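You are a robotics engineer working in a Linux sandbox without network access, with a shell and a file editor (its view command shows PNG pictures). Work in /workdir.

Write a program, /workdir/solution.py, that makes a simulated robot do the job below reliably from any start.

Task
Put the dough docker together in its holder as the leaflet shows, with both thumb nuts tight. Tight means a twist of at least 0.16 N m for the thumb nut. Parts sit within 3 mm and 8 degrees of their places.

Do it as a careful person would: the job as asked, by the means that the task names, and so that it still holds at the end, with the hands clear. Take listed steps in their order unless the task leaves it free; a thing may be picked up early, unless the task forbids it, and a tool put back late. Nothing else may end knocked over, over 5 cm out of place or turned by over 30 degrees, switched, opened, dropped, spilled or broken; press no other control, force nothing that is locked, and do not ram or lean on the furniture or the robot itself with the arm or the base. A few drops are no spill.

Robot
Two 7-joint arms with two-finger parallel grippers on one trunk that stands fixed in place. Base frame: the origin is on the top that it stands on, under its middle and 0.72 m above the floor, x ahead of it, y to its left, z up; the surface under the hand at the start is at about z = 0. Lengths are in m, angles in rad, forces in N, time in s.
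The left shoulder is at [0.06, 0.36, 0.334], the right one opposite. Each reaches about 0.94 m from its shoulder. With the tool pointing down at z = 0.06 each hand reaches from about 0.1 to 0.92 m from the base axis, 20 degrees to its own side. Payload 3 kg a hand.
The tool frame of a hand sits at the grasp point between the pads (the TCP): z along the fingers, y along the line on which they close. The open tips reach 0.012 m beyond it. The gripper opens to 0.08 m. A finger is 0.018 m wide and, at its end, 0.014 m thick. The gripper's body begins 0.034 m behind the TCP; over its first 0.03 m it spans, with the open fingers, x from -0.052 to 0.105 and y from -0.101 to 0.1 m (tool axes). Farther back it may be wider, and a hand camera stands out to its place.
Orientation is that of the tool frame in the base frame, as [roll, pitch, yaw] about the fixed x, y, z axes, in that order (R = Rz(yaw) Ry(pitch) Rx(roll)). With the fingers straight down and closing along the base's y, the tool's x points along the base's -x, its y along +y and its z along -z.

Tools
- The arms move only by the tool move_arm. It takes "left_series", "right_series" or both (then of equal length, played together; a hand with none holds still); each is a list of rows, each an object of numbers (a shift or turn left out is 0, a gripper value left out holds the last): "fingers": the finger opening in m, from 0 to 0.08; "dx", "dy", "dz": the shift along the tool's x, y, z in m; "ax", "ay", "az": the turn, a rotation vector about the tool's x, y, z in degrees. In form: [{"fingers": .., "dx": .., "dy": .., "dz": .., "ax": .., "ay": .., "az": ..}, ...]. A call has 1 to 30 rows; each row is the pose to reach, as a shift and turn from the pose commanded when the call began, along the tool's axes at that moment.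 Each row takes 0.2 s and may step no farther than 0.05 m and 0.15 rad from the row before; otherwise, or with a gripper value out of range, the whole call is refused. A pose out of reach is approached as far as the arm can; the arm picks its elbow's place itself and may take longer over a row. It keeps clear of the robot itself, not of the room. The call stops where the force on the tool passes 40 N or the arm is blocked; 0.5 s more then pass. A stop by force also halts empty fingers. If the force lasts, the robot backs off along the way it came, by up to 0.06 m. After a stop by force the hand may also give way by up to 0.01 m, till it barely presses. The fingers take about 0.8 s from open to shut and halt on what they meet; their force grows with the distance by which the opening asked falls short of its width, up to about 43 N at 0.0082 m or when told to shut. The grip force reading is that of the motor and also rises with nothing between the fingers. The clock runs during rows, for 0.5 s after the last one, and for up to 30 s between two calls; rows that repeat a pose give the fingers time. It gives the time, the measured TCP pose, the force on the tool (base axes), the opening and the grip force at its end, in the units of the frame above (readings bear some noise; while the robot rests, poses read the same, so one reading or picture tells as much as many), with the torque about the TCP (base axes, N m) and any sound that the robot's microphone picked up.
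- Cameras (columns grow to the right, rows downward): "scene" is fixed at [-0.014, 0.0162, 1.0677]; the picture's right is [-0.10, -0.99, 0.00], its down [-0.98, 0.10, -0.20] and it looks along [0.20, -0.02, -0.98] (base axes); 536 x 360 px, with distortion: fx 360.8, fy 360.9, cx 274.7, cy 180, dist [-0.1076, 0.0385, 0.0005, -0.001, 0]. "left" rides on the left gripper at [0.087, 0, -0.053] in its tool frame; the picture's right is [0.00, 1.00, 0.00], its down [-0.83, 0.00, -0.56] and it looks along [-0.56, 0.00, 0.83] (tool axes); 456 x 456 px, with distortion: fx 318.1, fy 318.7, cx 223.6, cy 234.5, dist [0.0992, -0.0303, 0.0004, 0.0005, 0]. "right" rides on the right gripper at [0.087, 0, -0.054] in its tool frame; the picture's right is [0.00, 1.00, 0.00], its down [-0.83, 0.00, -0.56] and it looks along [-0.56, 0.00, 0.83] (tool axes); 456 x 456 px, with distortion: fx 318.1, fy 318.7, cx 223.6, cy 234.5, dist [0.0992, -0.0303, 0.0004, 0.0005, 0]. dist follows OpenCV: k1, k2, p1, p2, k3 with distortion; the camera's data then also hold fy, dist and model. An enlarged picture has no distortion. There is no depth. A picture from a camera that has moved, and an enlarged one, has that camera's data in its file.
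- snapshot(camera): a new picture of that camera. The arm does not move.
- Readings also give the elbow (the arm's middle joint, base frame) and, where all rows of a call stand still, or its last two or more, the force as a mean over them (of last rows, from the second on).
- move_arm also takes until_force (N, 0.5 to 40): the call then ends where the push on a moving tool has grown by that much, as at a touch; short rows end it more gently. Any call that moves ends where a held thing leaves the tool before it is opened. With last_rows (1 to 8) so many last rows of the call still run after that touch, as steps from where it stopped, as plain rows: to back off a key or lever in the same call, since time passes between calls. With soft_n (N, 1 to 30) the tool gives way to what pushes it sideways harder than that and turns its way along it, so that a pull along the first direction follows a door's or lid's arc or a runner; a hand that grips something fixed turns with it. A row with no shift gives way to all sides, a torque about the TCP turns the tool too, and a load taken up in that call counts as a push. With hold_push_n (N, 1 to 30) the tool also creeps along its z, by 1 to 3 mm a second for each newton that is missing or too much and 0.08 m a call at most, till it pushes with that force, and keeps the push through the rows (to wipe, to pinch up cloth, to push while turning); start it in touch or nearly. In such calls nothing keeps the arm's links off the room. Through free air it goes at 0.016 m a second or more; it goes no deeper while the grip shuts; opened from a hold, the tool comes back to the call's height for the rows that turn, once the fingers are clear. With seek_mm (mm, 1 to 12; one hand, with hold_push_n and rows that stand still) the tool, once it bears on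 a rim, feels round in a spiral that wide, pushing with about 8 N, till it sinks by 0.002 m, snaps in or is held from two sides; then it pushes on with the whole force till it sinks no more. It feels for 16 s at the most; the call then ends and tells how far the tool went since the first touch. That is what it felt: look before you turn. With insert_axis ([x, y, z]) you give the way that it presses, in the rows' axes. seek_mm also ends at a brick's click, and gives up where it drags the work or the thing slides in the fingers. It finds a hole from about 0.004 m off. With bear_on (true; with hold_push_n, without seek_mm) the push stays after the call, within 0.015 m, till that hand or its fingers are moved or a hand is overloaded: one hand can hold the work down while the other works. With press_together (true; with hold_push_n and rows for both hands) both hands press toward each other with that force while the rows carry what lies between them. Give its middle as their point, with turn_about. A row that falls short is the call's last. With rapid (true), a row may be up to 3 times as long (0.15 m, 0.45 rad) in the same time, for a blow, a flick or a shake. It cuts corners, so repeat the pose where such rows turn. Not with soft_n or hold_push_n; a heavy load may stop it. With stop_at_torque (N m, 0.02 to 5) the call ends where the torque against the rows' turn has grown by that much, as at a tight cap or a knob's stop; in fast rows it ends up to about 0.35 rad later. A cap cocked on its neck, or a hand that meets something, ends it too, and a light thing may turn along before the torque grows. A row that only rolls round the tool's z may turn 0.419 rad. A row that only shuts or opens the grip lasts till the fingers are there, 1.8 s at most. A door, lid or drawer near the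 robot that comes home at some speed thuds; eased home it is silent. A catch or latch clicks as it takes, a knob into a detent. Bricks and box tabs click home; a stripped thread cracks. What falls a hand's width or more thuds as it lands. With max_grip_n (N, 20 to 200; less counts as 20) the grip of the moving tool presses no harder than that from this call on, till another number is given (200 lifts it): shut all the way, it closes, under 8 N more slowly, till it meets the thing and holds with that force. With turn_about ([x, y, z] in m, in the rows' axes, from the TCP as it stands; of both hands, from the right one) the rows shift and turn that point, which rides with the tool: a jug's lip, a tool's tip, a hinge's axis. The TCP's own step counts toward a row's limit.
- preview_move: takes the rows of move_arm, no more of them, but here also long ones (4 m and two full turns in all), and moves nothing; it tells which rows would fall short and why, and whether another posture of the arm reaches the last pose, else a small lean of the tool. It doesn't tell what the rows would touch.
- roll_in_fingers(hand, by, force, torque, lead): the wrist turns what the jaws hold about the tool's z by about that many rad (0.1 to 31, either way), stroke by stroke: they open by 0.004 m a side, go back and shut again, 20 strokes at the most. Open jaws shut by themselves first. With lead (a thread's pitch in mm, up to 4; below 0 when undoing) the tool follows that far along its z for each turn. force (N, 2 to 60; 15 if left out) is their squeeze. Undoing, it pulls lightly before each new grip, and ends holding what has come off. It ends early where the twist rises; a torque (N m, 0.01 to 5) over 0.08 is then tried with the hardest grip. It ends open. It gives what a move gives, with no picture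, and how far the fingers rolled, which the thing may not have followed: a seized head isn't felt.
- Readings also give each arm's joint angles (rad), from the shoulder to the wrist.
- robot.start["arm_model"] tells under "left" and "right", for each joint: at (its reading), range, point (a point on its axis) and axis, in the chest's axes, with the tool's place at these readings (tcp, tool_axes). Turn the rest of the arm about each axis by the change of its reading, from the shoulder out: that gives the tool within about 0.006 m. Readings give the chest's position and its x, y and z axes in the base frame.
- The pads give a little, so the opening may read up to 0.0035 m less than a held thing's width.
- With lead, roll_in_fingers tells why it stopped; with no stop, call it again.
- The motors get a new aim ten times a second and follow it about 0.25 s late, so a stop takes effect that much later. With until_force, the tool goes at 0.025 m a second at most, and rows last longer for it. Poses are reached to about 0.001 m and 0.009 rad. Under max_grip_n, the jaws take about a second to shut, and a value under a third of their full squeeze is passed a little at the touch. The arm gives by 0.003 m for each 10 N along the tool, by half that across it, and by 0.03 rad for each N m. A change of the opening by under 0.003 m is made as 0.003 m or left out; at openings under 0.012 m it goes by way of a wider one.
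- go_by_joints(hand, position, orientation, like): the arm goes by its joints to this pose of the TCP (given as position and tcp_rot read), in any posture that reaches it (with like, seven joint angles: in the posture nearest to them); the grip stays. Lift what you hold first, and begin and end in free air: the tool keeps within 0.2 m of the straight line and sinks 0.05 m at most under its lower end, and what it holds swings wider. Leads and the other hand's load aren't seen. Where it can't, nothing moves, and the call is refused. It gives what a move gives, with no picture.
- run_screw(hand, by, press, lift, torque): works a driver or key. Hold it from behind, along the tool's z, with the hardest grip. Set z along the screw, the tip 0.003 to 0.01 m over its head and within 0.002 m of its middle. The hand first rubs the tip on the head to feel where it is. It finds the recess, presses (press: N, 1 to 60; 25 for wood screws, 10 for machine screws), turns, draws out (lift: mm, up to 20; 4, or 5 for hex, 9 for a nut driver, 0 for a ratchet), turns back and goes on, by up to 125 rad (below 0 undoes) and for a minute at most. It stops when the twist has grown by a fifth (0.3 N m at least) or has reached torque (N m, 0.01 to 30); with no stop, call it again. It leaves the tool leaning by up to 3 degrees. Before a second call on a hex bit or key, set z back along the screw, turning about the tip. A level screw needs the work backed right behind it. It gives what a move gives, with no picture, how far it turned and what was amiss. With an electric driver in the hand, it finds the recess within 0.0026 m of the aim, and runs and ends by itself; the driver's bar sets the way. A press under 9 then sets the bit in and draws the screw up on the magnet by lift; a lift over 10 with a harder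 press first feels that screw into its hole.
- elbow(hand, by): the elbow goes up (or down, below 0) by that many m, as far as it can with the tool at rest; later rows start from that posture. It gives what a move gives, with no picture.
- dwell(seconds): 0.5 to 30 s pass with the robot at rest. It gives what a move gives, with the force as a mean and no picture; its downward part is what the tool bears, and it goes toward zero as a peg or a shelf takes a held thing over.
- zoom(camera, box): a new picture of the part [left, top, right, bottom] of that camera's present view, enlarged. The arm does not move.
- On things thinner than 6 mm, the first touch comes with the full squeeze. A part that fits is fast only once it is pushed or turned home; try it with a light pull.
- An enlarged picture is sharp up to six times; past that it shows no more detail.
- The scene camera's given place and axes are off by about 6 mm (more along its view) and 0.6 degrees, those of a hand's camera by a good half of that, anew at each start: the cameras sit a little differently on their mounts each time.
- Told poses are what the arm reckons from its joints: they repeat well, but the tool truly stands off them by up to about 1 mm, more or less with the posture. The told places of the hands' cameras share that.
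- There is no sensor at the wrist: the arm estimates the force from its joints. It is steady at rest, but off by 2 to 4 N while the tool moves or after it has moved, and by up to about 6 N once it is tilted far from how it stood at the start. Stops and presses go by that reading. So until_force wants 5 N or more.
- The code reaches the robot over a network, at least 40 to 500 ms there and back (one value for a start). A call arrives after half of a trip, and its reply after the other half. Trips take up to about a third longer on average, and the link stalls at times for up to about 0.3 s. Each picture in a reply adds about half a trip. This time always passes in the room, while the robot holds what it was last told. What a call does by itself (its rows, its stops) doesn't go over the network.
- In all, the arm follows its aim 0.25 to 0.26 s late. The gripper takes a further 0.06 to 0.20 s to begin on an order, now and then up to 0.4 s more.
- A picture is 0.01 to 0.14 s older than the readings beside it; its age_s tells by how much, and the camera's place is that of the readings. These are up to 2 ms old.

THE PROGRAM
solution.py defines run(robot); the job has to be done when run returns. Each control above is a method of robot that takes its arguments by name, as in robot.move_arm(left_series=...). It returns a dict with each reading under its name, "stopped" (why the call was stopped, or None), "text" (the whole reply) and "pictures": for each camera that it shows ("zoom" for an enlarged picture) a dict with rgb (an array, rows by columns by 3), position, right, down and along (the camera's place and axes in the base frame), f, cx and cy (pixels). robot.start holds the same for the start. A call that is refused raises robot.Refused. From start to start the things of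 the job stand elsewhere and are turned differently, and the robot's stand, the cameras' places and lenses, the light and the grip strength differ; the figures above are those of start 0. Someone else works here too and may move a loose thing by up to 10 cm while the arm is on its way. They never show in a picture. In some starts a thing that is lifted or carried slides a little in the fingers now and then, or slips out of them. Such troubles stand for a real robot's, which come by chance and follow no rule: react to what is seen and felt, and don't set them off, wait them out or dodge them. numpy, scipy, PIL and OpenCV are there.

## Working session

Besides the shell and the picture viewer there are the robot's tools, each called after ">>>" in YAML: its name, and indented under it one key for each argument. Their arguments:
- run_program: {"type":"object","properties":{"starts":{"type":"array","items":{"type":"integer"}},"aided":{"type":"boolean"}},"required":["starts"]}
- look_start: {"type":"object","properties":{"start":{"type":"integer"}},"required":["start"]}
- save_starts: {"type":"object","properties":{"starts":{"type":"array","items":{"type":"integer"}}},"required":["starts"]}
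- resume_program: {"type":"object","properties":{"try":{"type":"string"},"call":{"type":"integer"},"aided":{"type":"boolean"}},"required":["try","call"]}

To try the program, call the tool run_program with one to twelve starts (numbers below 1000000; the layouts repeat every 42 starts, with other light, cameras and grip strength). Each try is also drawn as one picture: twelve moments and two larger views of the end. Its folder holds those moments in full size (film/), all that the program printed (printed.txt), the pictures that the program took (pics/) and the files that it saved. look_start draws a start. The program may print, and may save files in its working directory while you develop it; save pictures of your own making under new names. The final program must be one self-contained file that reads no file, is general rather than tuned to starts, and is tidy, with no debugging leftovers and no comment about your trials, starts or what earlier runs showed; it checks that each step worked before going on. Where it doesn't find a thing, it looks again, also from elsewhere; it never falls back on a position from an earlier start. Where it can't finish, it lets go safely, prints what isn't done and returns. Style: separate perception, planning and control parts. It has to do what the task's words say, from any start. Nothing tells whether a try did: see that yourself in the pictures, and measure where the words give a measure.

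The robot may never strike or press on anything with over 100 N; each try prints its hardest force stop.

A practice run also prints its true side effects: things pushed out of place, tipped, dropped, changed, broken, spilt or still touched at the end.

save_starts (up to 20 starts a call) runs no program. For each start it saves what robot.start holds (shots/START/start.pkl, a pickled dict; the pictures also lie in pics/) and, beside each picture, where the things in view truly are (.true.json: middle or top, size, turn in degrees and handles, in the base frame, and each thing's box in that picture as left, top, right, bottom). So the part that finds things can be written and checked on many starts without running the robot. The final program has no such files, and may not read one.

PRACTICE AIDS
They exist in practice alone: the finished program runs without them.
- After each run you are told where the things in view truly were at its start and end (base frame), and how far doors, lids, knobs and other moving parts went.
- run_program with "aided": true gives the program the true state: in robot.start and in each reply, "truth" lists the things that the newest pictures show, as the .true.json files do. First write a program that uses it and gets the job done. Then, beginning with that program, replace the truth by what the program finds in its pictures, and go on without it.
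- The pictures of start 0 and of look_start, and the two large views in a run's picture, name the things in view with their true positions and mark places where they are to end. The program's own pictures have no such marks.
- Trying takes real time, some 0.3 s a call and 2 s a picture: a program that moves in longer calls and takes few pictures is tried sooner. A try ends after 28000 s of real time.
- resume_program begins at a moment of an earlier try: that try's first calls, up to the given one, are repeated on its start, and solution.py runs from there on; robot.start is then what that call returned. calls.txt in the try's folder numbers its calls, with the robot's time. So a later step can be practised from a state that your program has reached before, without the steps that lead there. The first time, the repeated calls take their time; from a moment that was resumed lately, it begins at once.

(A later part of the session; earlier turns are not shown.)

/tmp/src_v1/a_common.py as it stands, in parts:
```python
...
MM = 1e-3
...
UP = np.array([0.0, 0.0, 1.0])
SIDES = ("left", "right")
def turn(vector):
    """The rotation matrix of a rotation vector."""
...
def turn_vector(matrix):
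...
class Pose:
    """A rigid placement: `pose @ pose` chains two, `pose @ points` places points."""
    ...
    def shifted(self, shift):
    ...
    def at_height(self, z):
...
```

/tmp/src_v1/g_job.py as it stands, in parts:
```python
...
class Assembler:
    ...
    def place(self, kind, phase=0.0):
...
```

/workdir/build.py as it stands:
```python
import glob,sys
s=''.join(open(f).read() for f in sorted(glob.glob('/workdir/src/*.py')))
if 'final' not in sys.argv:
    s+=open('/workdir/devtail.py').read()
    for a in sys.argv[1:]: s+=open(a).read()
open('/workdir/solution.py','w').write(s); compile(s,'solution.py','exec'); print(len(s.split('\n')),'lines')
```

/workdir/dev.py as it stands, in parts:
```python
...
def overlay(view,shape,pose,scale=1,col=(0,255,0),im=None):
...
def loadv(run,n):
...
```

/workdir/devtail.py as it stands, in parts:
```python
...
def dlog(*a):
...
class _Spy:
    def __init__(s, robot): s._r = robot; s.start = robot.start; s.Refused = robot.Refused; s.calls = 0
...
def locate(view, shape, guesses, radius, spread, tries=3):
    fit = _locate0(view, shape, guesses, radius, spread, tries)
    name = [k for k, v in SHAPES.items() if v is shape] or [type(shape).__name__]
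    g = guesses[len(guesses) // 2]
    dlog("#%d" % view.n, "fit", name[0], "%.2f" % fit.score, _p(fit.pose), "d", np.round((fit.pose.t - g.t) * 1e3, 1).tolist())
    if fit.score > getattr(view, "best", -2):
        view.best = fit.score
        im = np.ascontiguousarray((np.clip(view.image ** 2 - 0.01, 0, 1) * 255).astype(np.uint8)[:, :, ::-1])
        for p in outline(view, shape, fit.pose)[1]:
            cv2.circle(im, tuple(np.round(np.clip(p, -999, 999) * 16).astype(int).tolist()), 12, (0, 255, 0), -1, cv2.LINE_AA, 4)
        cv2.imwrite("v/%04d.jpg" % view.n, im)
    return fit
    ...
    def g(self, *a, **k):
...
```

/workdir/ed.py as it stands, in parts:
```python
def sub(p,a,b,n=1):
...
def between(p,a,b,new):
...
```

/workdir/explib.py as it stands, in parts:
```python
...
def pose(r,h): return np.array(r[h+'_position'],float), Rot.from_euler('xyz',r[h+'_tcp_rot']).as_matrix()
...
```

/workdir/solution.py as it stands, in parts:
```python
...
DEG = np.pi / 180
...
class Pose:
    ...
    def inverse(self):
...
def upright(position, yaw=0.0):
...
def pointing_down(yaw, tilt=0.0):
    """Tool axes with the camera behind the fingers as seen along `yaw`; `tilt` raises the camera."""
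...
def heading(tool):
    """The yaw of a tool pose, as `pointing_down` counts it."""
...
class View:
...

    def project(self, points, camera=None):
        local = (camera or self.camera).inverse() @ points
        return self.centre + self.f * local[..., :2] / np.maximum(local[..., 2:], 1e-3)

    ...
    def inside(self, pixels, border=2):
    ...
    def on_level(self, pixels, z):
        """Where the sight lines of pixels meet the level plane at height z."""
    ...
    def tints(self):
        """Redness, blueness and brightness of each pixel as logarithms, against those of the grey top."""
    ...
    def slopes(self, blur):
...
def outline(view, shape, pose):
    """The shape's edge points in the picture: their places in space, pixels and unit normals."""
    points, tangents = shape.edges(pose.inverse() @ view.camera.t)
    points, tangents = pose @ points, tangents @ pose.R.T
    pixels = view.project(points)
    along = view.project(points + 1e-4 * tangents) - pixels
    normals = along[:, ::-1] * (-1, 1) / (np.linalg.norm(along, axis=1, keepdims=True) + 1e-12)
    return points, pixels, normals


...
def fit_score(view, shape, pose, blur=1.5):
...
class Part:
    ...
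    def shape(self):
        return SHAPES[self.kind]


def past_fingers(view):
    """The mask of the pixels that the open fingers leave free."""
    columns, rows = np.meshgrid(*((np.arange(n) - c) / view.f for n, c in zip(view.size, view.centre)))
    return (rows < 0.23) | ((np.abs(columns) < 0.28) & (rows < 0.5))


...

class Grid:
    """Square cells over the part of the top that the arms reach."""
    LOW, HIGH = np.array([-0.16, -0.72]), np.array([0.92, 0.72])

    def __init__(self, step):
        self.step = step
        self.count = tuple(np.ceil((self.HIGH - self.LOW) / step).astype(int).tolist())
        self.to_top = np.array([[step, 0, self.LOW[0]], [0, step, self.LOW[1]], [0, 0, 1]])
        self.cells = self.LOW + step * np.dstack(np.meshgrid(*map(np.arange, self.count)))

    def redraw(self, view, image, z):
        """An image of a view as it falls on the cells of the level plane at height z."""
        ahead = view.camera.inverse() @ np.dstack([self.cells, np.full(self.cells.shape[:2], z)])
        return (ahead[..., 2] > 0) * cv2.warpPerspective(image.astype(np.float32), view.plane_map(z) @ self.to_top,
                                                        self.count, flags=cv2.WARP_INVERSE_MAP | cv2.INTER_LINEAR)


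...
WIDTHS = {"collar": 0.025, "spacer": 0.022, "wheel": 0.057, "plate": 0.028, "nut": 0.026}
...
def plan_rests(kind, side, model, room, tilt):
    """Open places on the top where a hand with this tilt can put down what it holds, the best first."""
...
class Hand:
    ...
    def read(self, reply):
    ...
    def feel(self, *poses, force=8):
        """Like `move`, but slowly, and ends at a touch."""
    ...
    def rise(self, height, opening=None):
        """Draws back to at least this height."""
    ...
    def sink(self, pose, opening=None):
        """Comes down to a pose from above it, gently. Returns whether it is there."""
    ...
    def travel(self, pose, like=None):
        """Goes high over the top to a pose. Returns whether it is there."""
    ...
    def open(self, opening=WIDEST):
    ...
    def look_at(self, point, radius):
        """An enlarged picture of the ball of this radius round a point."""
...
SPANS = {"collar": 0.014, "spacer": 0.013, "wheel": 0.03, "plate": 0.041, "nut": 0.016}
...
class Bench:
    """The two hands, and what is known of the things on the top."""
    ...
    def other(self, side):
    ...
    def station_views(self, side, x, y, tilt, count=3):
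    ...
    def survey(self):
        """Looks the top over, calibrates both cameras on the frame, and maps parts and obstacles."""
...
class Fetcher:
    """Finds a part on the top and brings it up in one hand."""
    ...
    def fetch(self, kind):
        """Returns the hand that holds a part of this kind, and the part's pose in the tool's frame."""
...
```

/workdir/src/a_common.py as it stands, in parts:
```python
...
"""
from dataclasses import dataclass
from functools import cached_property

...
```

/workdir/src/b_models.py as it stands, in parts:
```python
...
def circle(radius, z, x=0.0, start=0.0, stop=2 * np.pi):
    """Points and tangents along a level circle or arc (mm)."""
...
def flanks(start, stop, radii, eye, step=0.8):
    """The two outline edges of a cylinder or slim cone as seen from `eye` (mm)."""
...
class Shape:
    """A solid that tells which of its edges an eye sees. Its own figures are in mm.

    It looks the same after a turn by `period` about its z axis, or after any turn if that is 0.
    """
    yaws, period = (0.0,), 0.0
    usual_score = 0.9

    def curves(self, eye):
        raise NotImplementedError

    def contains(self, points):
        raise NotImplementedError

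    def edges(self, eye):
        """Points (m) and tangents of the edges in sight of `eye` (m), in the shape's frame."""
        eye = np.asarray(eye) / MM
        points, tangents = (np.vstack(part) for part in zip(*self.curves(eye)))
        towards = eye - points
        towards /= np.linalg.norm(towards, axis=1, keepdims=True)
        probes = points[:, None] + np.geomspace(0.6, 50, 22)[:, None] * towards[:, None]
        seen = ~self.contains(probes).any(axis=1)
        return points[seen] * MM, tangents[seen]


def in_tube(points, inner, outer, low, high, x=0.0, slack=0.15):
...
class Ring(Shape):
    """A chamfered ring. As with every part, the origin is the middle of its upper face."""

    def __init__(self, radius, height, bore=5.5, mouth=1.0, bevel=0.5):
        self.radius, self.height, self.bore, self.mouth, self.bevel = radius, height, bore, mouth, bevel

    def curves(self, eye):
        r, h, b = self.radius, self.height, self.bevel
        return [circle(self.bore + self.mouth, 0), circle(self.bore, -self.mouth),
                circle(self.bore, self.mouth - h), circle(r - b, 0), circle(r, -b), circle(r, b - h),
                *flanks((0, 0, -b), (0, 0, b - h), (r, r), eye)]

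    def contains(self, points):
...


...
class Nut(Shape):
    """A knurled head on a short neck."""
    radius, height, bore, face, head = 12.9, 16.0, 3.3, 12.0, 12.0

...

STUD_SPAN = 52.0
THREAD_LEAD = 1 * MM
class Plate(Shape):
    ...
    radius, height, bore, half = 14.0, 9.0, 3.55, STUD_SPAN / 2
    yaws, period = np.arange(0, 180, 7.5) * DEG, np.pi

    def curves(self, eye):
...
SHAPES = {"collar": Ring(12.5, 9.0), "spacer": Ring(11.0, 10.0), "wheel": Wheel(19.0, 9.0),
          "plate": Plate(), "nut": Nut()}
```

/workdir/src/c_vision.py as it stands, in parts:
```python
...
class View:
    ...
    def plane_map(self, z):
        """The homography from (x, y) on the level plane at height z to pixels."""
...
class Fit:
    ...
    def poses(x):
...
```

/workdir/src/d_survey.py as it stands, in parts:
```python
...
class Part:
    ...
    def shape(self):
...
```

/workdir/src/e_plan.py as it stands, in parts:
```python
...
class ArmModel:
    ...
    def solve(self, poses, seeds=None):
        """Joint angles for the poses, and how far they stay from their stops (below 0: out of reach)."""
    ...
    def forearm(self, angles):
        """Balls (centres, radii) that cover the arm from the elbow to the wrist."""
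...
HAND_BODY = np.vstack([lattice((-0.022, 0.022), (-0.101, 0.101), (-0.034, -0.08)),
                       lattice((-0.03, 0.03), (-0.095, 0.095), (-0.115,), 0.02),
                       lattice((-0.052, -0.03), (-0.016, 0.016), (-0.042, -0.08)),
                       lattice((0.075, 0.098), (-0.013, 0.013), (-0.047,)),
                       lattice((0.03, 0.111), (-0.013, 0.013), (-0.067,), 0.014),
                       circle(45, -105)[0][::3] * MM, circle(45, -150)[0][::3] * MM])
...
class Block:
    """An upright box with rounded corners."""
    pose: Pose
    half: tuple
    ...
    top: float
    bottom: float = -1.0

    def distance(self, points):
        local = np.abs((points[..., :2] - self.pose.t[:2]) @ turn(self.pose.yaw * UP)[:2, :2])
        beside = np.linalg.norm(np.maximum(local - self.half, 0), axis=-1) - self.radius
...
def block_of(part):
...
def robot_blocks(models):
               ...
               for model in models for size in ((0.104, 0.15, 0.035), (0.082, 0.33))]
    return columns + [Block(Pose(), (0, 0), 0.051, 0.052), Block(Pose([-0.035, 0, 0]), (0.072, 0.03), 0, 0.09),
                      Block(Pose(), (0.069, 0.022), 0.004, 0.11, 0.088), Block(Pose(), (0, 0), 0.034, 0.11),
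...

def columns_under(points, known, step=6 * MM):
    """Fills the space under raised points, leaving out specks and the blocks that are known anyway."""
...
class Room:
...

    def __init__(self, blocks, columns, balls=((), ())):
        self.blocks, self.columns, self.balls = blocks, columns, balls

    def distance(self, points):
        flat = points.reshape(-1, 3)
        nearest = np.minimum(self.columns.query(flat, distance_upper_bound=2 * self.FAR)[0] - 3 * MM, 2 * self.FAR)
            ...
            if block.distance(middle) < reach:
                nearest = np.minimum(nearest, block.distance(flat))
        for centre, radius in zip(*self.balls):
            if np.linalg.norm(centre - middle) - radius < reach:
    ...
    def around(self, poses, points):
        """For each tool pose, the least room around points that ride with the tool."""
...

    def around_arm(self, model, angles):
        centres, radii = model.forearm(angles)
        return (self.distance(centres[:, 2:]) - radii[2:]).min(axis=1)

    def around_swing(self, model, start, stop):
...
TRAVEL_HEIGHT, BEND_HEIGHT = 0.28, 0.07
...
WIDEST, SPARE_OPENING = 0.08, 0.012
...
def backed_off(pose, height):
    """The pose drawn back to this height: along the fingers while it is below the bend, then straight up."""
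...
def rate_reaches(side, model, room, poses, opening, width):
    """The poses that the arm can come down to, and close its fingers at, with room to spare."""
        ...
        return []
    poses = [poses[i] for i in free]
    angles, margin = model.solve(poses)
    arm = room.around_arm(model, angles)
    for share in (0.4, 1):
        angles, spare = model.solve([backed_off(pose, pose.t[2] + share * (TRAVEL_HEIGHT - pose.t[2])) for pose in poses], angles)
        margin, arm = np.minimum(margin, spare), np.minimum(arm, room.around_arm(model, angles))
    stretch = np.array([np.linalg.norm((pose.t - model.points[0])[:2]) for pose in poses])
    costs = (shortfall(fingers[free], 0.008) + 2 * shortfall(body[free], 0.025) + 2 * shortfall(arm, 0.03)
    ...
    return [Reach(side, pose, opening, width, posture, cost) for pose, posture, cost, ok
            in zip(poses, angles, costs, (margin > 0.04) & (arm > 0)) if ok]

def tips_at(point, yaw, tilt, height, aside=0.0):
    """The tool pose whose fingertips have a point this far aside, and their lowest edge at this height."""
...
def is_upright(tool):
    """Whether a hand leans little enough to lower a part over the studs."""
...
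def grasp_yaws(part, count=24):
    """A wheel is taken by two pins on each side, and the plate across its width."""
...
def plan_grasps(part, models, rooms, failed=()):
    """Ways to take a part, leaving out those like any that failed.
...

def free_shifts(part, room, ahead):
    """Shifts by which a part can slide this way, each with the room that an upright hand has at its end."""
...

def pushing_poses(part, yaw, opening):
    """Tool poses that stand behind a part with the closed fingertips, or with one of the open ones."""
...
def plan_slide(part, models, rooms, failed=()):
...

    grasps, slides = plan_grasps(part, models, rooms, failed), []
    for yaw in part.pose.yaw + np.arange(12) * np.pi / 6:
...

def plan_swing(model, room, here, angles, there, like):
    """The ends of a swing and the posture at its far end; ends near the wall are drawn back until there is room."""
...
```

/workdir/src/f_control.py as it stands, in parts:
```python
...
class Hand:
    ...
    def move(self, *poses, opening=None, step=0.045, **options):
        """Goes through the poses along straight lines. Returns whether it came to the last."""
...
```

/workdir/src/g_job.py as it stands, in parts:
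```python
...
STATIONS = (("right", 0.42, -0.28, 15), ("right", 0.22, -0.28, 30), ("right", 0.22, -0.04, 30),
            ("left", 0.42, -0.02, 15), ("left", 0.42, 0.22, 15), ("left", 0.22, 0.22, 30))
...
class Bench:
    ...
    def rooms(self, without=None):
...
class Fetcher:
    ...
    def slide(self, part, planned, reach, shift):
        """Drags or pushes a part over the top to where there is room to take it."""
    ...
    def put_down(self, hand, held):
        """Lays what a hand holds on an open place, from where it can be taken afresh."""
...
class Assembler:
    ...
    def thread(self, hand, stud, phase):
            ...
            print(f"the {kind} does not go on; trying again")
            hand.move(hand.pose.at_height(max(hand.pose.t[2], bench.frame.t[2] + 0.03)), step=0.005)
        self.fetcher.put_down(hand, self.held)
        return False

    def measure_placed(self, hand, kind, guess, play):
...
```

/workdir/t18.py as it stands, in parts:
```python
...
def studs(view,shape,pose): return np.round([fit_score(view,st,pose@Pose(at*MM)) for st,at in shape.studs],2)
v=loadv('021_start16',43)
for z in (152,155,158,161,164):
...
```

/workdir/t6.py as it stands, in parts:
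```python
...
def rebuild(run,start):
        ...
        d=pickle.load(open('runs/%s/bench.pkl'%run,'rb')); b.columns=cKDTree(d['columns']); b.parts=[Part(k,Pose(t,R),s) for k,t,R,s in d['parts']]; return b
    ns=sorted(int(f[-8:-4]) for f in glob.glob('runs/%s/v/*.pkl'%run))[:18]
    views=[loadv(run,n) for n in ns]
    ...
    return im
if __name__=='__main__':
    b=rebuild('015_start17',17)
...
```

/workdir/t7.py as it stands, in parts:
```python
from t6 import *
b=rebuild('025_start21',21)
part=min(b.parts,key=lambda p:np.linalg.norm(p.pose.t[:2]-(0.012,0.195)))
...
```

View /workdir/view/m.png

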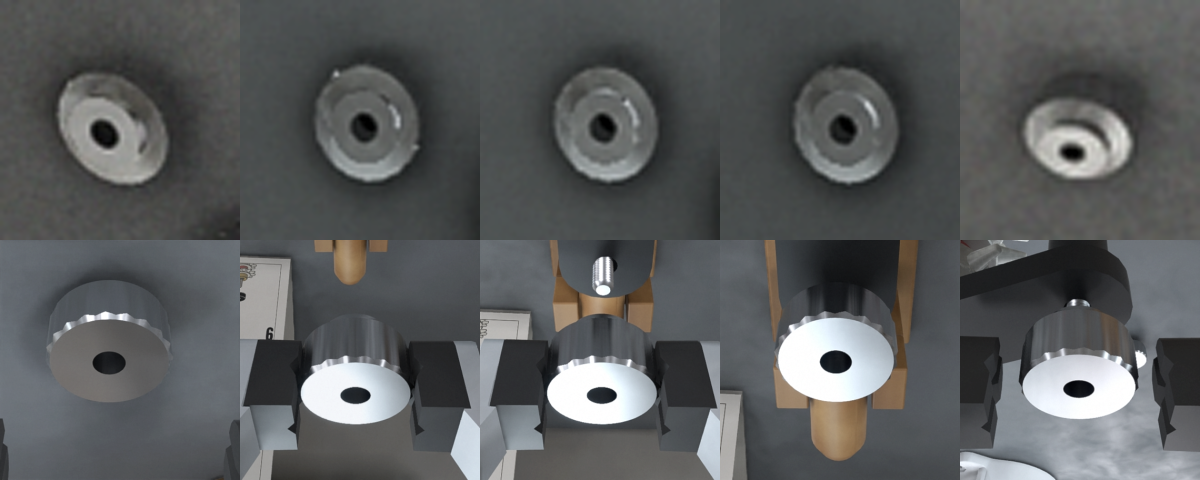

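```bash
cd /workdir && pkill -f t5.py; cp -r src src_bak_0100 && cat ed.py && python3 - <<'E'
from ed import *
# --- the robot steers its own forearm round its own body: only a cost, up to a point
sub('e','''    def __init__(self, blocks, columns, balls=((), ())):
        self.blocks, self.columns, self.balls = blocks, columns, balls

    def distance(self, points):
''','''    def __init__(self, blocks, columns, balls=((), ())):
        self.blocks, self.columns, self.balls = blocks, columns, balls

    def distance(self, points, lenient=False):
''')
sub('e','''                nearest = np.minimum(nearest, block.distance(flat))
''','''                nearest = np.minimum(nearest, block.distance(flat) + lenient * block.leeway)
''')
sub('e','''    def around_arm(self, model, angles):
        centres, radii = model.forearm(angles)
        return (self.distance(centres[:, 2:]) - radii[2:]).min(axis=1)
''','''    def around_arm(self, model, angles, lenient=False):
        centres, radii = model.forearm(angles)
        return (self.distance(centres[:, 2:], lenient) - radii[2:]).min(axis=1)
''')
sub('e','''    """An upright box with rounded corners."""
''','''    """An upright box with rounded corners. `leeway` is how far the robot can steer its forearm round it by itself."""
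''')
sub('e','''    bottom: float = -1.0

''','''    bottom: float = -1.0
    leeway: float = 0.0

''')
between('e','''    return columns + [Block(Pose(), (0, 0), 0.051''','''def columns_under''','''    trunk = [Block(Pose(), (0, 0), 0.051, 0.052), Block(Pose([-0.035, 0, 0]), (0.072, 0.03), 0, 0.09),
             Block(Pose(), (0.069, 0.022), 0.004, 0.11, 0.088), Block(Pose(), (0, 0), 0.034, 0.11),
             Block(Pose([-0.05, 0, 0]), (0.05, 0), 0.022, 1.0)]
    return columns + [replace(block, leeway=0.03) for block in trunk]


''')
sub('a','from dataclasses import dataclass\n','from dataclasses import dataclass, replace\n')
between('e','''    poses = [poses[i] for i in free]
''','''    stretch = np.array''','''    poses = [poses[i] for i in free]
    angles, (margin, arm, steered) = None, np.ones((3, len(poses)))
    for share in (0, 0.4, 1):
        angles, spare = model.solve([backed_off(pose, pose.t[2] + share * (TRAVEL_HEIGHT - pose.t[2])) for pose in poses], angles)
        margin, arm = np.minimum(margin, spare), np.minimum(arm, room.around_arm(model, angles))
        steered = np.minimum(steered, room.around_arm(model, angles, lenient=True))
''')
sub('e','(margin > 0.04) & (arm > 0))','(margin > 0.04) & (steered > 0))')
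between('e','def free_shifts','def pushing_poses','''def openness(part, place, room, models):
    """How well a part could be taken at a place: the room of an upright hand, less for a place close to the robot."""
    shaft = np.vstack([HAND_BODY[::2] - (0, 0, rise) for rise in (0, 0.1, 0.2)])
    free = room.around([tips_at(place, yaw, 0.0, 0.002) for yaw in grasp_yaws(part)], shaft).max()
    shoulder = min(np.linalg.norm((place - model.points[0])[:2]) for model in models.values())
    return min(free, 0.03) - 0.5 * max(0.0, 0.16 - place[0]) - 0.5 * max(0.0, 0.2 - shoulder)


def free_shifts(part, room, ahead):
    """The shifts by which a part can slide this way."""
    block, found = block_of(part), []
    middles = part.pose @ np.outer(np.linspace(-1, 1, 5) * block.half[0], (1, 0, 0)) - 4 * MM * UP
    for shift in np.outer((0.02, 0.04, 0.06, 0.08), ahead):
        if room.distance(middles + shift).min() < block.radius + 0.004 or (part.pose.t + shift)[0] < min(part.pose.t[0], 0.08):
            break
        found.append(shift)
    return found


''')
between('e','''    grasps, slides = plan_grasps(part, models, rooms, failed), []''','''def plan_swing''','''    def gain(shift):
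        return np.diff([openness(part, part.pose.t + share * shift, rooms[SIDES[0]], models) for share in (0, 1)])[0]

    grasps, slides = plan_grasps(part, models, rooms, failed), []
    for yaw in part.pose.yaw + np.arange(12) * np.pi / 6:
        shifts = free_shifts(part, rooms[SIDES[0]], turn(yaw * UP)[:, 0])
        gains = [gain(shift) for shift in shifts]
        for side, room in rooms.items() if max(gains, default=-1) > -MM else ():
            pushes = [push for opening in (0.0, WIDEST)
                      for push in rate_reaches(side, models[side], room, pushing_poses(part, yaw, opening), opening, opening)]
            for reach in best_two(grasp for grasp in grasps if grasp.side == side) + best_two(pushes):
                stops = [reach.pose.shifted(1.08 * shift) for shift in shifts]
                way, cost = rate_reaches(side, models[side], room, stops, reach.opening, reach.width), reach.cost
                for stop, wanted, shift, gained in zip(way, stops, shifts, gains):
                    if stop.pose is not wanted:
                        break
                    cost = max(cost, stop.cost)
                    slides += [(cost + (not reach.closes) - 150 * gained, reach, shift)] * (gained > -MM)
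    return min(slides, key=lambda slide: slide[0])[1:] if slides else None


''')
sub('e','''                    slides += [(cost + (not reach.closes) - 150 * gained, reach, shift)] * (gained > -MM)
''','''                    if gained > -MM:
                        slides.append((cost + (not reach.closes) - 150 * gained, reach, shift))
''')
# --- a hand that cannot do the axle gives way to the other
sub('g','''            hand.move(hand.pose.at_height(max(hand.pose.t[2], bench.frame.t[2] + 0.03)), step=0.005)
        self.fetcher.put_down(hand, self.held)
''','''            hand.move(hand.pose.at_height(max(hand.pose.t[2], bench.frame.t[2] + 0.03)), step=0.005)
        bench.strain[hand.side] += 1.0 if is_upright(tool) else 0.0
        self.fetcher.put_down(hand, self.held)
''')
E
python3 t5.py "[21,12,16,17]" | cut -c1-200
```

```text
def sub(p,a,b,n=1):
    p='/workdir/'+p if '/' in p or p.startswith('dev') else __import__('glob').glob('/workdir/src/%s*.py'%p)[0]
    s=open(p).read(); assert s.count(a)>=1,('missing',a[:60]); assert n==0 or s.count(a)==n,('count',s.count(a),a[:60]); open(p,'w').write(s.replace(a,b))
def between(p,a,b,new):
    p=__import__('glob').glob('/workdir/src/%s*.py'%p)[0]
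    s=open(p).read(); i=s.index(a); j=s.index(b,i+1) if b else len(s); open(p,'w').write(s[:i]+new+s[j:])
 21 wheel [0.011 0.195] [-0.219  0.175] ('left', -160, 44, 0.069, 0.057, 2.5) slide (('left', -160, 44, 0.069, 0.057, 2.5), array([ 0.036, -0.017]))
    21 wheel [0.047 0.178] [-0.183  0.158] ('right', 140, -25, 0.08, 0.057, 2.8) slide (('left', -40, 44, 0.08, 0.057, 3.1), array([0.08 , 0.007]))
    21 wheel [0.127 0.185] [-0.103  0.165] ('right', 80, 0, 0.069, 0.057, 0.8) slide 
 21 plate [ 0.064 -0.211] [-0.166 -0.231] ('right', 89, 44, 0.08, 0.028, 3.9) slide 
 12 wheel [0.235 0.315] [-0.045  0.245] ('left', -73, 44, 0.08, 0.057, 2.6) slide (('left', -73, 44, 0.08, 0.057, 2.6), array([ 0.011, -0.017]))
    12 wheel [0.246 0.298] [-0.034  0.228] ('right', 137, 0, 0.069, 0.057, 1.8) slide 
 16 wheel [ 0.084 -0.06 ] [-0.146  0.02 ] ('left', 10, 30, 0.08, 0.057, 2.9) slide (('right', 175, -25, 0.08, 0.08, 1.4), array([-0.002, -0.02 ]))
    16 wheel [ 0.082 -0.08 ] [-0.148  0.   ] ('left', -20, 30, 0.08, 0.057, 2.5) slide (('left', -20, 30, 0.069, 0.057, 2.6), array([ 0.017, -0.036]))
    16 wheel [ 0.099 -0.116] [-0.131 -0.036] ('left', 160, -18, 0.069, 0.057, 2.7) slide (('left', 160, -18, 0.069, 0.057, 2.7), array([ 0.02 , -0.002]))
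    16 wheel [ 0.119 -0.118] [-0.111 -0.038] ('left', 10, 14, 0.069, 0.057, 1.8) slide 
 16 wheel [0.085 0.17 ] [-0.145  0.25 ] ('right', -37, 30, 0.069, 0.057, 1.2) slide (('right', -37, 30, 0.069, 0.057, 1.2), array([ 0.056, -0.022]))
    16 wheel [0.141 0.148] [-0.089  0.228] ('right', -7, 0, 0.069, 0.057, 0.1) slide 
 16 wheel [0.578 0.05 ] [0.348 0.13 ] ('left', -14, -18, 0.069, 0.057, 1.1) slide (('left', 1, -14, 0.08, 0.08, 0.1), array([-0.001,  0.08 ]))
    16 wheel [0.577 0.13 ] [0.347 0.21 ] ('left', -14, 0, 0.069, 0.057, 0.0) slide 
 17 wheel [0.065 0.165] [-0.215  0.095] ('right', -22, 44, 0.069, 0.057, 1.6) slide (('left', -22, 44, 0.069, 0.057, 2.3), array([0.074, 0.031]))
    17 wheel [0.139 0.196] [-0.141  0.126] ('right', 98, 0, 0.069, 0.057, 0.5) slide 
[(0, 35), (14, 12), (-25, 4), (44, 5), (30, 3), (-18, 1)] 64.69031810760498
```

```bash
cd /workdir && cat > t9.py <<'E'
from t6 import *
def pairs(run,start):
    b=rebuild(run,start)
    ns=sorted(int(f[-8:-4]) for f in glob.glob('runs/%s/v/*.pkl'%run))
    firsts=[loadv(run,n) for n in ns[:18:3]]
    for i,v in enumerate(firsts): v.camera=v.told@b.hands[STATIONS[i][0]].mount
    last={}
    for n in ns[18:]:
        v=loadv(run,n)
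        for i,f in enumerate(firsts):
            if abs(v.f-f.f)<1 and np.linalg.norm(v.told.t-f.told.t)<0.008 and np.linalg.norm(turn_vector(v.told.R@f.told.R.T))<0.05: last[i]=v; v.n=n
    return b,firsts,last
def change(before,view):
    shift = before.plane_map(0.01) @ np.linalg.inv(view.plane_map(0.01))
    old = cv2.warpPerspective(before.tints, shift, before.image.shape[1::-1], flags=cv2.WARP_INVERSE_MAP|cv2.INTER_LINEAR, borderMode=cv2.BORDER_REPLICATE)
    near = np.ones((3, 3), np.uint8)
    return view.tints - np.clip(view.tints, cv2.erode(old, near), cv2.dilate(old, near))
if __name__=='__main__':
    rows=[]
    for run,s,pick in (('021_start1',1,(2,3,5)),('025_start21',21,(2,3,5))):
        b,F,L=pairs(run,s); print(run,{i:v.n for i,v in L.items()})
        r=[]
        for i in pick:
            if i not in L: r.append(np.zeros((456,912,3),np.uint8)); continue
            d=change(F[i],L[i]); m=np.dstack([np.abs(d[...,2]),np.linalg.norm(d,axis=2),np.hypot(d[...,0],d[...,1])])
            r.append(np.hstack([overlay(L[i],None,None),np.clip(m*500,0,255).astype(np.uint8)]))
        rows.append(np.vstack(r))
    cv2.imwrite('view/m.png',np.hstack(rows))
E
python3 t9.py
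```

```text
021_start1 {2: 478, 1: 484, 0: 490, 5: 497, 4: 503, 3: 509}
025_start21 {5: 476, 3: 100, 4: 106, 2: 113, 1: 119, 0: 125}
```

View /workdir/view/m.png

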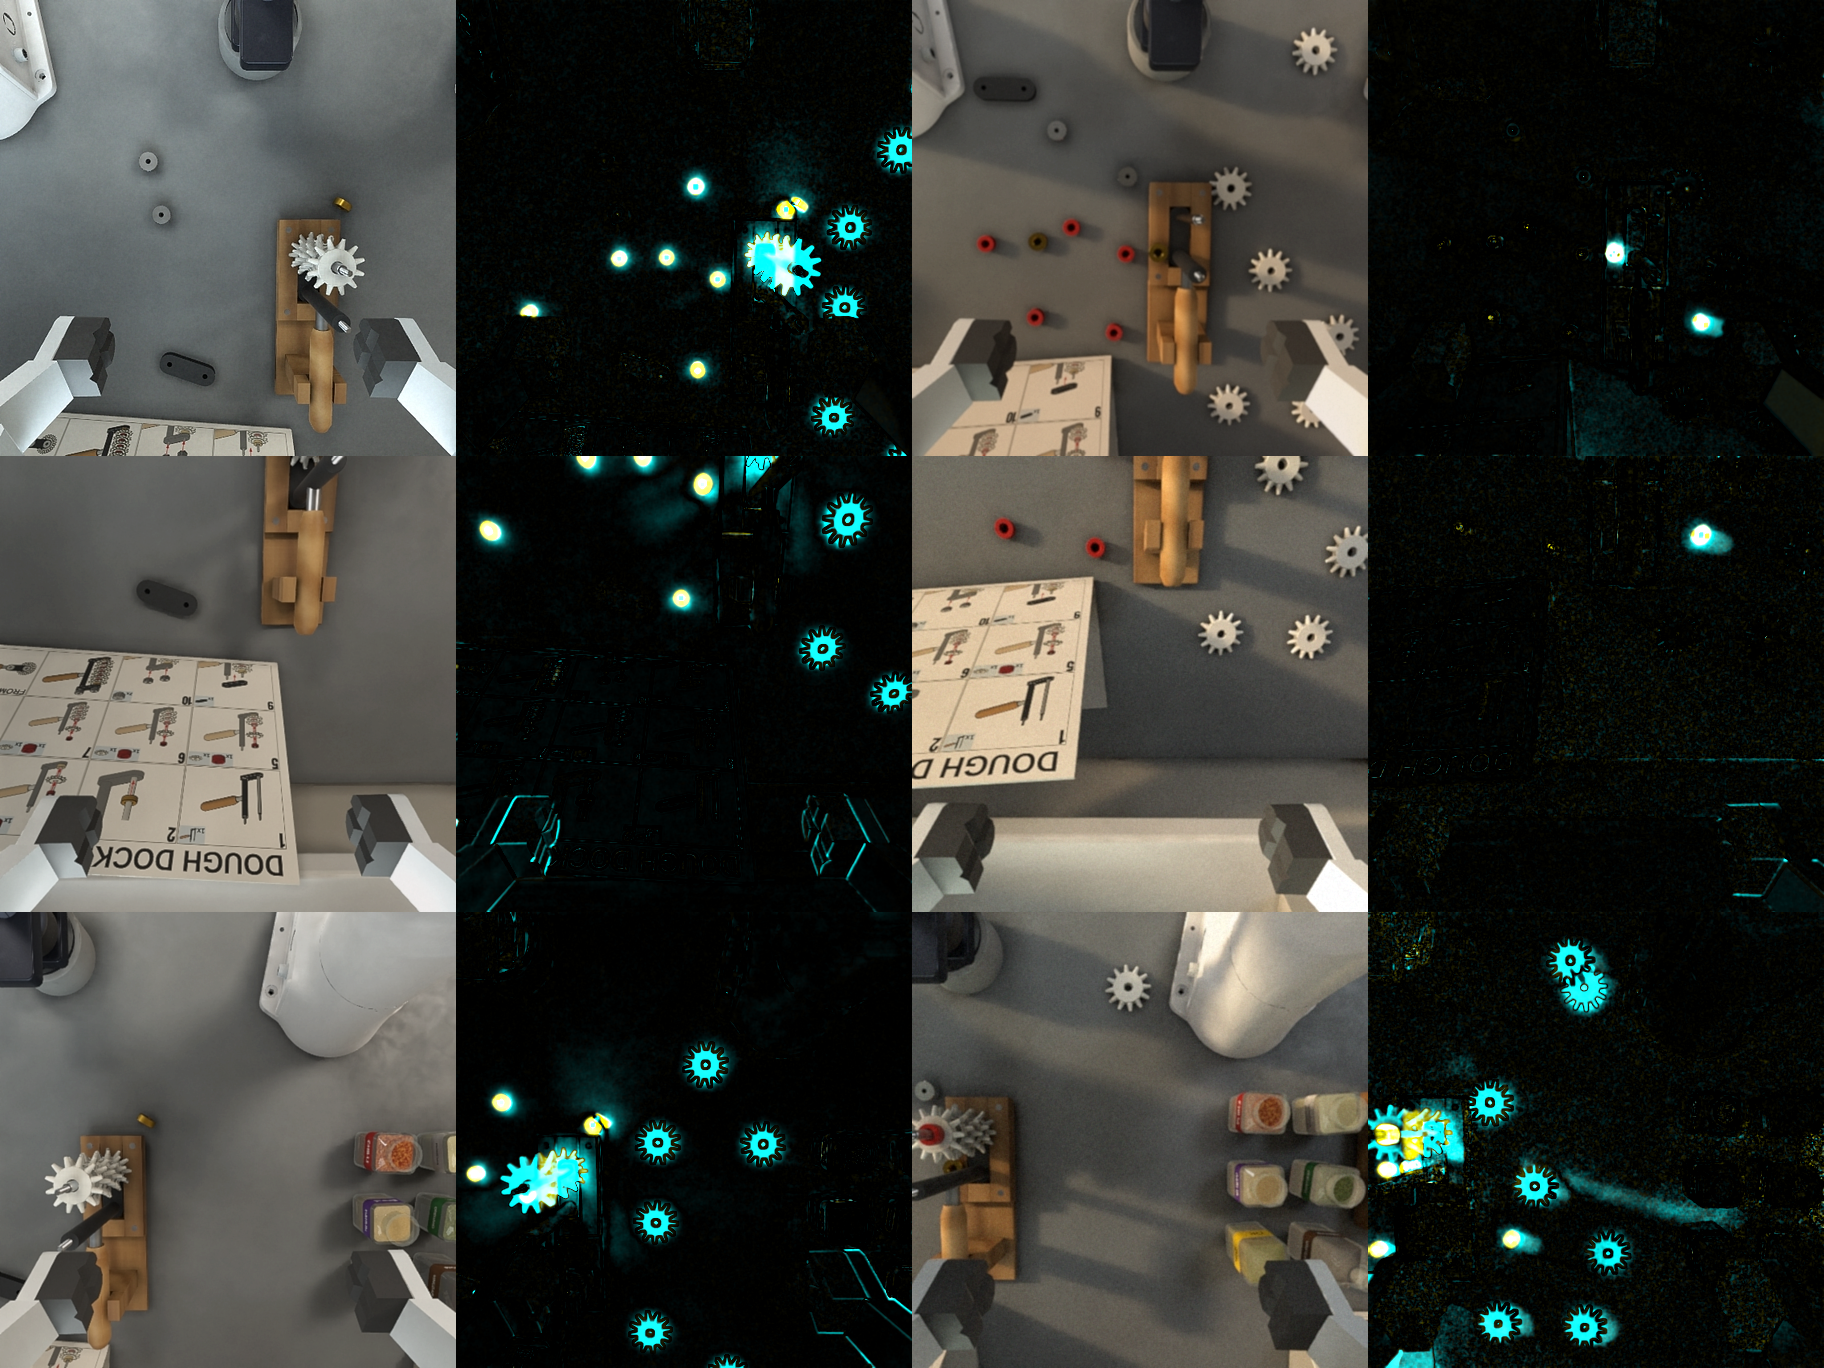

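```bash
cd /workdir && python3 - <<'E'
from ed import *
# ---------------- shapes
sub('b','''    It looks the same after a turn by `period` about its z axis, or after any turn if that is 0.
    """
    yaws, period = (0.0,), 0.0
''','''    It looks the same after a turn by `period` about its z axis, or after any turn if that is 0,
    and upside down too if it is `reversible`.
    """
    yaws, period, reversible = (0.0,), 0.0, False
''')
sub('b','''    """A chamfered ring. As with every part, the origin is the middle of its upper face."""

''','''    """A chamfered ring. As with every part, the origin is the middle of its upper face."""
    reversible = True

''')
sub('b','''    yaws, period = np.arange(0, 180, 7.5) * DEG, np.pi
''','''    yaws, period, reversible = np.arange(0, 180, 7.5) * DEG, np.pi, True
''')
between('b','''    radius, height, bore, face, head = 12.9''','''STUD_SPAN = ''','''    radius, height, bore, face, head, neck = 12.9, 16.0, 3.3, 12.0, 12.0, 7.7

    def curves(self, eye):
        found = [circle(self.bore, 0), circle(self.bore, 0), circle(self.face, 0), circle(self.face, -self.head),
                 *flanks((0, 0, -1), (0, 0, 1 - self.head), (self.radius, self.radius), eye)]
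        if eye[2] < 0:
            found += [circle(self.bore, -self.height), circle(self.neck, -self.height), circle(self.neck, -self.head - 0.3),
                      *flanks((0, 0, -self.head), (0, 0, -self.height), (self.neck, self.neck), eye)]
        return found

    def contains(self, points):
        return in_tube(points, self.bore, np.where(points[..., 2] > -self.head, self.face, self.neck), -self.height, 0)


''')
s=open('src/b_models.py').read().rstrip('\n')+'''


def middle_of(shape, pose):
    return pose @ (-shape.height / 2 * MM * UP)


def placed(shape, middle, R):
    """The pose of a part that has its middle at this point."""
    return Pose(middle + R[:, 2] * shape.height / 2 * MM, R)


def turned_over(shape, pose):
    return placed(shape, middle_of(shape, pose), pose.R * (1, -1, -1))
'''
open('src/b_models.py','w').write(s)
# ---------------- vision
sub('c','''    points, tangents = shape.edges(pose.inverse() @ view.camera.t)
''','''    if shape.reversible and (view.camera.t - middle_of(shape, pose)) @ pose.R[:, 2] < 0:
        pose = turned_over(shape, pose)
    points, tangents = shape.edges(pose.inverse() @ view.camera.t)
''')
sub('c','''    def project(self, points, camera=None):
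''','''    def shrunk(self, times):
        """The same view with coarser pixels."""
        view = copy(self)
        view.image = cv2.resize(self.image, None, fx=1 / times, fy=1 / times, interpolation=cv2.INTER_AREA)
        view.f, view.centre, view.size = self.f / times, (self.centre + 0.5) / times - 0.5, self.size // times
        view._slopes = {}
        return view

    def project(self, points, camera=None):
''')
sub('a','from dataclasses import','from copy import copy\nfrom dataclasses import')
# ---------------- survey
sub('d','''        return SHAPES[self.kind]

''','''        return SHAPES[self.kind]

    @property
    def astray(self):
        """Whether it lies otherwise than flat on the top."""
        return self.pose.lean > 8 * DEG or self.pose.t[2] > (self.shape.height + 4) * MM

''')
sub('d','''class Grid:
''','''def new_spots(before, view, kind, known):
    """Where a view shows something of a kind's colour that an earlier view from there did not.

    What lies within the hull of the `known` points is left out.
    """
    shift, near = before.plane_map(0.01) @ np.linalg.inv(view.plane_map(0.01)), np.ones((3, 3), np.uint8)
    old = cv2.warpPerspective(before.tints, shift, view.image.shape[1::-1], flags=cv2.WARP_INVERSE_MAP | cv2.INTER_LINEAR,
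                              borderMode=cv2.BORDER_REPLICATE)
    change = view.tints - np.clip(view.tints, cv2.erode(old, near), cv2.dilate(old, near))
    red, blue, brighter = view.tints[..., 0], view.tints[..., 1], change[..., 2]
    grey = np.hypot(red, blue) < 0.3
    coloured = {"spacer": (red > 0.35) & (red > -1.6 * blue), "collar": (blue < -0.3) & (red < -0.55 * blue),
                "wheel": grey & (brighter > 0), "plate": grey & (brighter < 0), "nut": grey}[kind]
    edged = cv2.blur(np.linalg.norm(view.slopes(1.0).field, axis=2), (5, 5)) > 0.4
    new = ((np.linalg.norm(change, axis=2) > 0.2) & coloured & edged & past_fingers(view)).astype(np.uint8)
    cv2.fillConvexPoly(new, cv2.convexHull(view.project(known).astype(np.int32)), 0)
    new = cv2.dilate(cv2.morphologyEx(new, cv2.MORPH_OPEN, np.ones((2, 2), np.uint8)), np.ones((7, 7), np.uint8))
    _, _, stats, middles = cv2.connectedComponentsWithStats(new)
    return [view.on_level(middle, 0.012) for middle in middles[1:][stats[1:, cv2.CC_STAT_AREA] > 150]]


def attitudes(shape):
    """Axes with which a part may lie, about 25 degrees apart."""
    return [turn(lean * turn(towards * UP)[:, 0]) @ turn(yaw * UP)
            for lean in np.arange(0, 91 if shape.reversible else 181, 22.5) * DEG
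            for towards in np.linspace(0, 2 * np.pi, max(1, round(14 * np.sin(lean))), endpoint=False)
            for yaw in shape.yaws[::2]]


def stray_in(views, kind, spot):
    """The part, lying anyhow near a spot, that enlarged views from several sides agree on best."""
    shape = SHAPES[kind]
    guesses = [placed(shape, spot, R) for R in attitudes(shape)]
    poses = [locate(view.shrunk(3), shape, guesses, 0.025, (0.005, 0.005, 0.005, 0.3, 0.3, 0.3), tries=10).pose for view in views]
    found = []
    for pose, view in zip(poses, views):
        sight = middle_of(shape, pose) - view.camera.t
        guesses = [pose.shifted(sight * (z - middle_of(shape, pose)[2]) / sight[2]) for z in np.arange(0.004, 0.05, 0.003)]
        guess = max(guesses, key=lambda guess: sum(fit_score(other.shrunk(3), shape, guess) for other in views))
        fits = [locate(other, shape, [guess], 0.003, (0.002, 0.002, 0.001, 0.1, 0.1, 0.1)) for other in views]
        best = max(fits, key=lambda fit: fit.score).pose
        best = turned_over(shape, best) if shape.reversible and best.R[2, 2] < 0 else best
        found.append(Part(kind, best, np.mean(sorted(fit.score for fit in fits)[-3:]) / shape.usual_score))
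    return max(found, key=lambda part: part.score)


class Grid:
''')
E
cat > hook_m.py <<'E'

_run1 = run
def _truth(robot):
    r = robot.snapshot(camera="scene"); return [t for t in r["truth"] if "centre" in t]
def _mess(b, F, robot, plan):
    for kind, how in plan:
        F.searched = set(SHAPES)
        keep = [p for p in b.parts]
        if how[0] in ("edge", "over"):
            def best_way(part, F=F):
                rooms = b.rooms(part); G = []
                for side in SIDES:
                    G += rate_reaches(side, b.models[side], rooms[side], [tips_at(part.pose.t, y, -27 * DEG, 0.005 if kind == "nut" else 0.0015) for y in grasp_yaws(part)], WIDTHS[kind] + 0.012, WIDTHS[kind])
                return min(G, key=lambda g: g.cost, default=None), None
            F.best_way = best_way
        try:
            hand, held = F.fetch(kind)
            if "best_way" in F.__dict__: del F.best_way
            if how[0] in ("edge", "over"):
                rest = plan_rests("wheel", hand.side, hand.model, b.rooms()[hand.side], 48 * DEG)[0]
                hand.travel(backed_off(rest.pose, TRAVEL_HEIGHT), rest.angles)
                if how[0] == "edge": hand.sink(backed_off(rest.pose, 0.04)); hand.feel(rest.pose, force=6)
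                else: hand.move(rest.pose.at_height(0.15), Pose(rest.pose.t, pointing_down(heading(rest.pose), 75 * DEG)).at_height(0.09), Pose(rest.pose.t, pointing_down(heading(rest.pose), 100 * DEG)).at_height(0.09), step=0.02)
                hand.open(rest.opening)
                if how[0] == "over": hand.move(rest.pose.at_height(0.2))
            else:
                to = b.frame @ np.array([how[1], how[2], 0])
                pose = Pose(to, pointing_down(how[4] * DEG))
                hand.travel(pose.at_height(TRAVEL_HEIGHT)); hand.sink(pose.at_height(how[3])); hand.open()
            at = hand.pose.t.copy()
            hand.rise(TRAVEL_HEIGHT); hand.open()
            b.blocks_extra.append(Part("wheel", upright([*at[:2], 0.03]), 0.0)); b.parts.append(b.blocks_extra[-1]); b.parts[-1].kind = "plate" if kind == "nut" else "nut"; b.parts[-1].snags = 3
        except Slipped as e: dlog("REAL", e); b.hands[b.active].open(); b.hands[b.active].rise(TRAVEL_HEIGHT)
    b.parts = [p for p in b.parts if p not in b.blocks_extra]
def _tour(b, robot):
    for station in STATIONS:
        views = b.station_views(*station, count=1); hand = b.hands[station[0]]
        for t in _TRUTH[0]:
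            if "centre" in t and t["name"].split()[-1] in SHAPES and (4 < t.get("tilt", 0) < 176 or t["centre"][2] > 0.009 or (t["name"].endswith("nut") and t["tilt"] > 90)):
                k = t["name"].split()[-1]
                if past_fingers(views[0])[tuple(np.clip(views[0].project(np.array(t["centre"])).astype(int)[::-1], 0, 455))] and views[0].inside(views[0].project(np.array(t["centre"])), 8):
                    v = hand.look_at(np.array(t["centre"]) + np.random.uniform(-0.01, 0.01, 3), SPANS[k] + 0.035)
                    dlog("STRAY", views[0].n, v.n, k, t["centre"], t["tilt"], t["yaw"])
def _messy(robot):
    b = Bench(robot); b.survey(); F = Fetcher(b); b.blocks_extra = []
    rng = np.random.default_rng(int(robot.start["left_position"][0] * 1e4))
    s = rng.choice([-1, 1])
    _mess(b, F, robot, [("spacer", ("edge",)), ("nut", ("edge",)), ("nut", ("over",)), ("collar", ("at", rng.uniform(0.03, 0.08), -s * 0.029, 0.15, 0)),
                        ("wheel", ("at", rng.uniform(0.0, 0.12), s * 0.05, 0.16, 0)), ("plate", ("at", rng.uniform(0.11, 0.13), -s * 0.052, 0.16, 0)),
                        ("spacer", ("at", 0.052 + rng.uniform(-0.008, 0.008), rng.uniform(-0.012, 0.012), 0.26, 0))])
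    _tour(b, robot)
def run(robot):
    try: _messy(_Spy(robot))
    except Exception: dlog(_tb.format_exc()); print(_tb.format_exc()[-900:])
E
sed -i 's/    dlog("#%d" % view.n, "fit", name\[0\]/    if view.size[0] < 200: return fit\n    dlog("#%d" % view.n, "fit", name[0]/' devtail.py
python3 build.py hook_m.py; python3 -m pyflakes solution.py 2>/dev/null | head
```

```text
2099 lines
```

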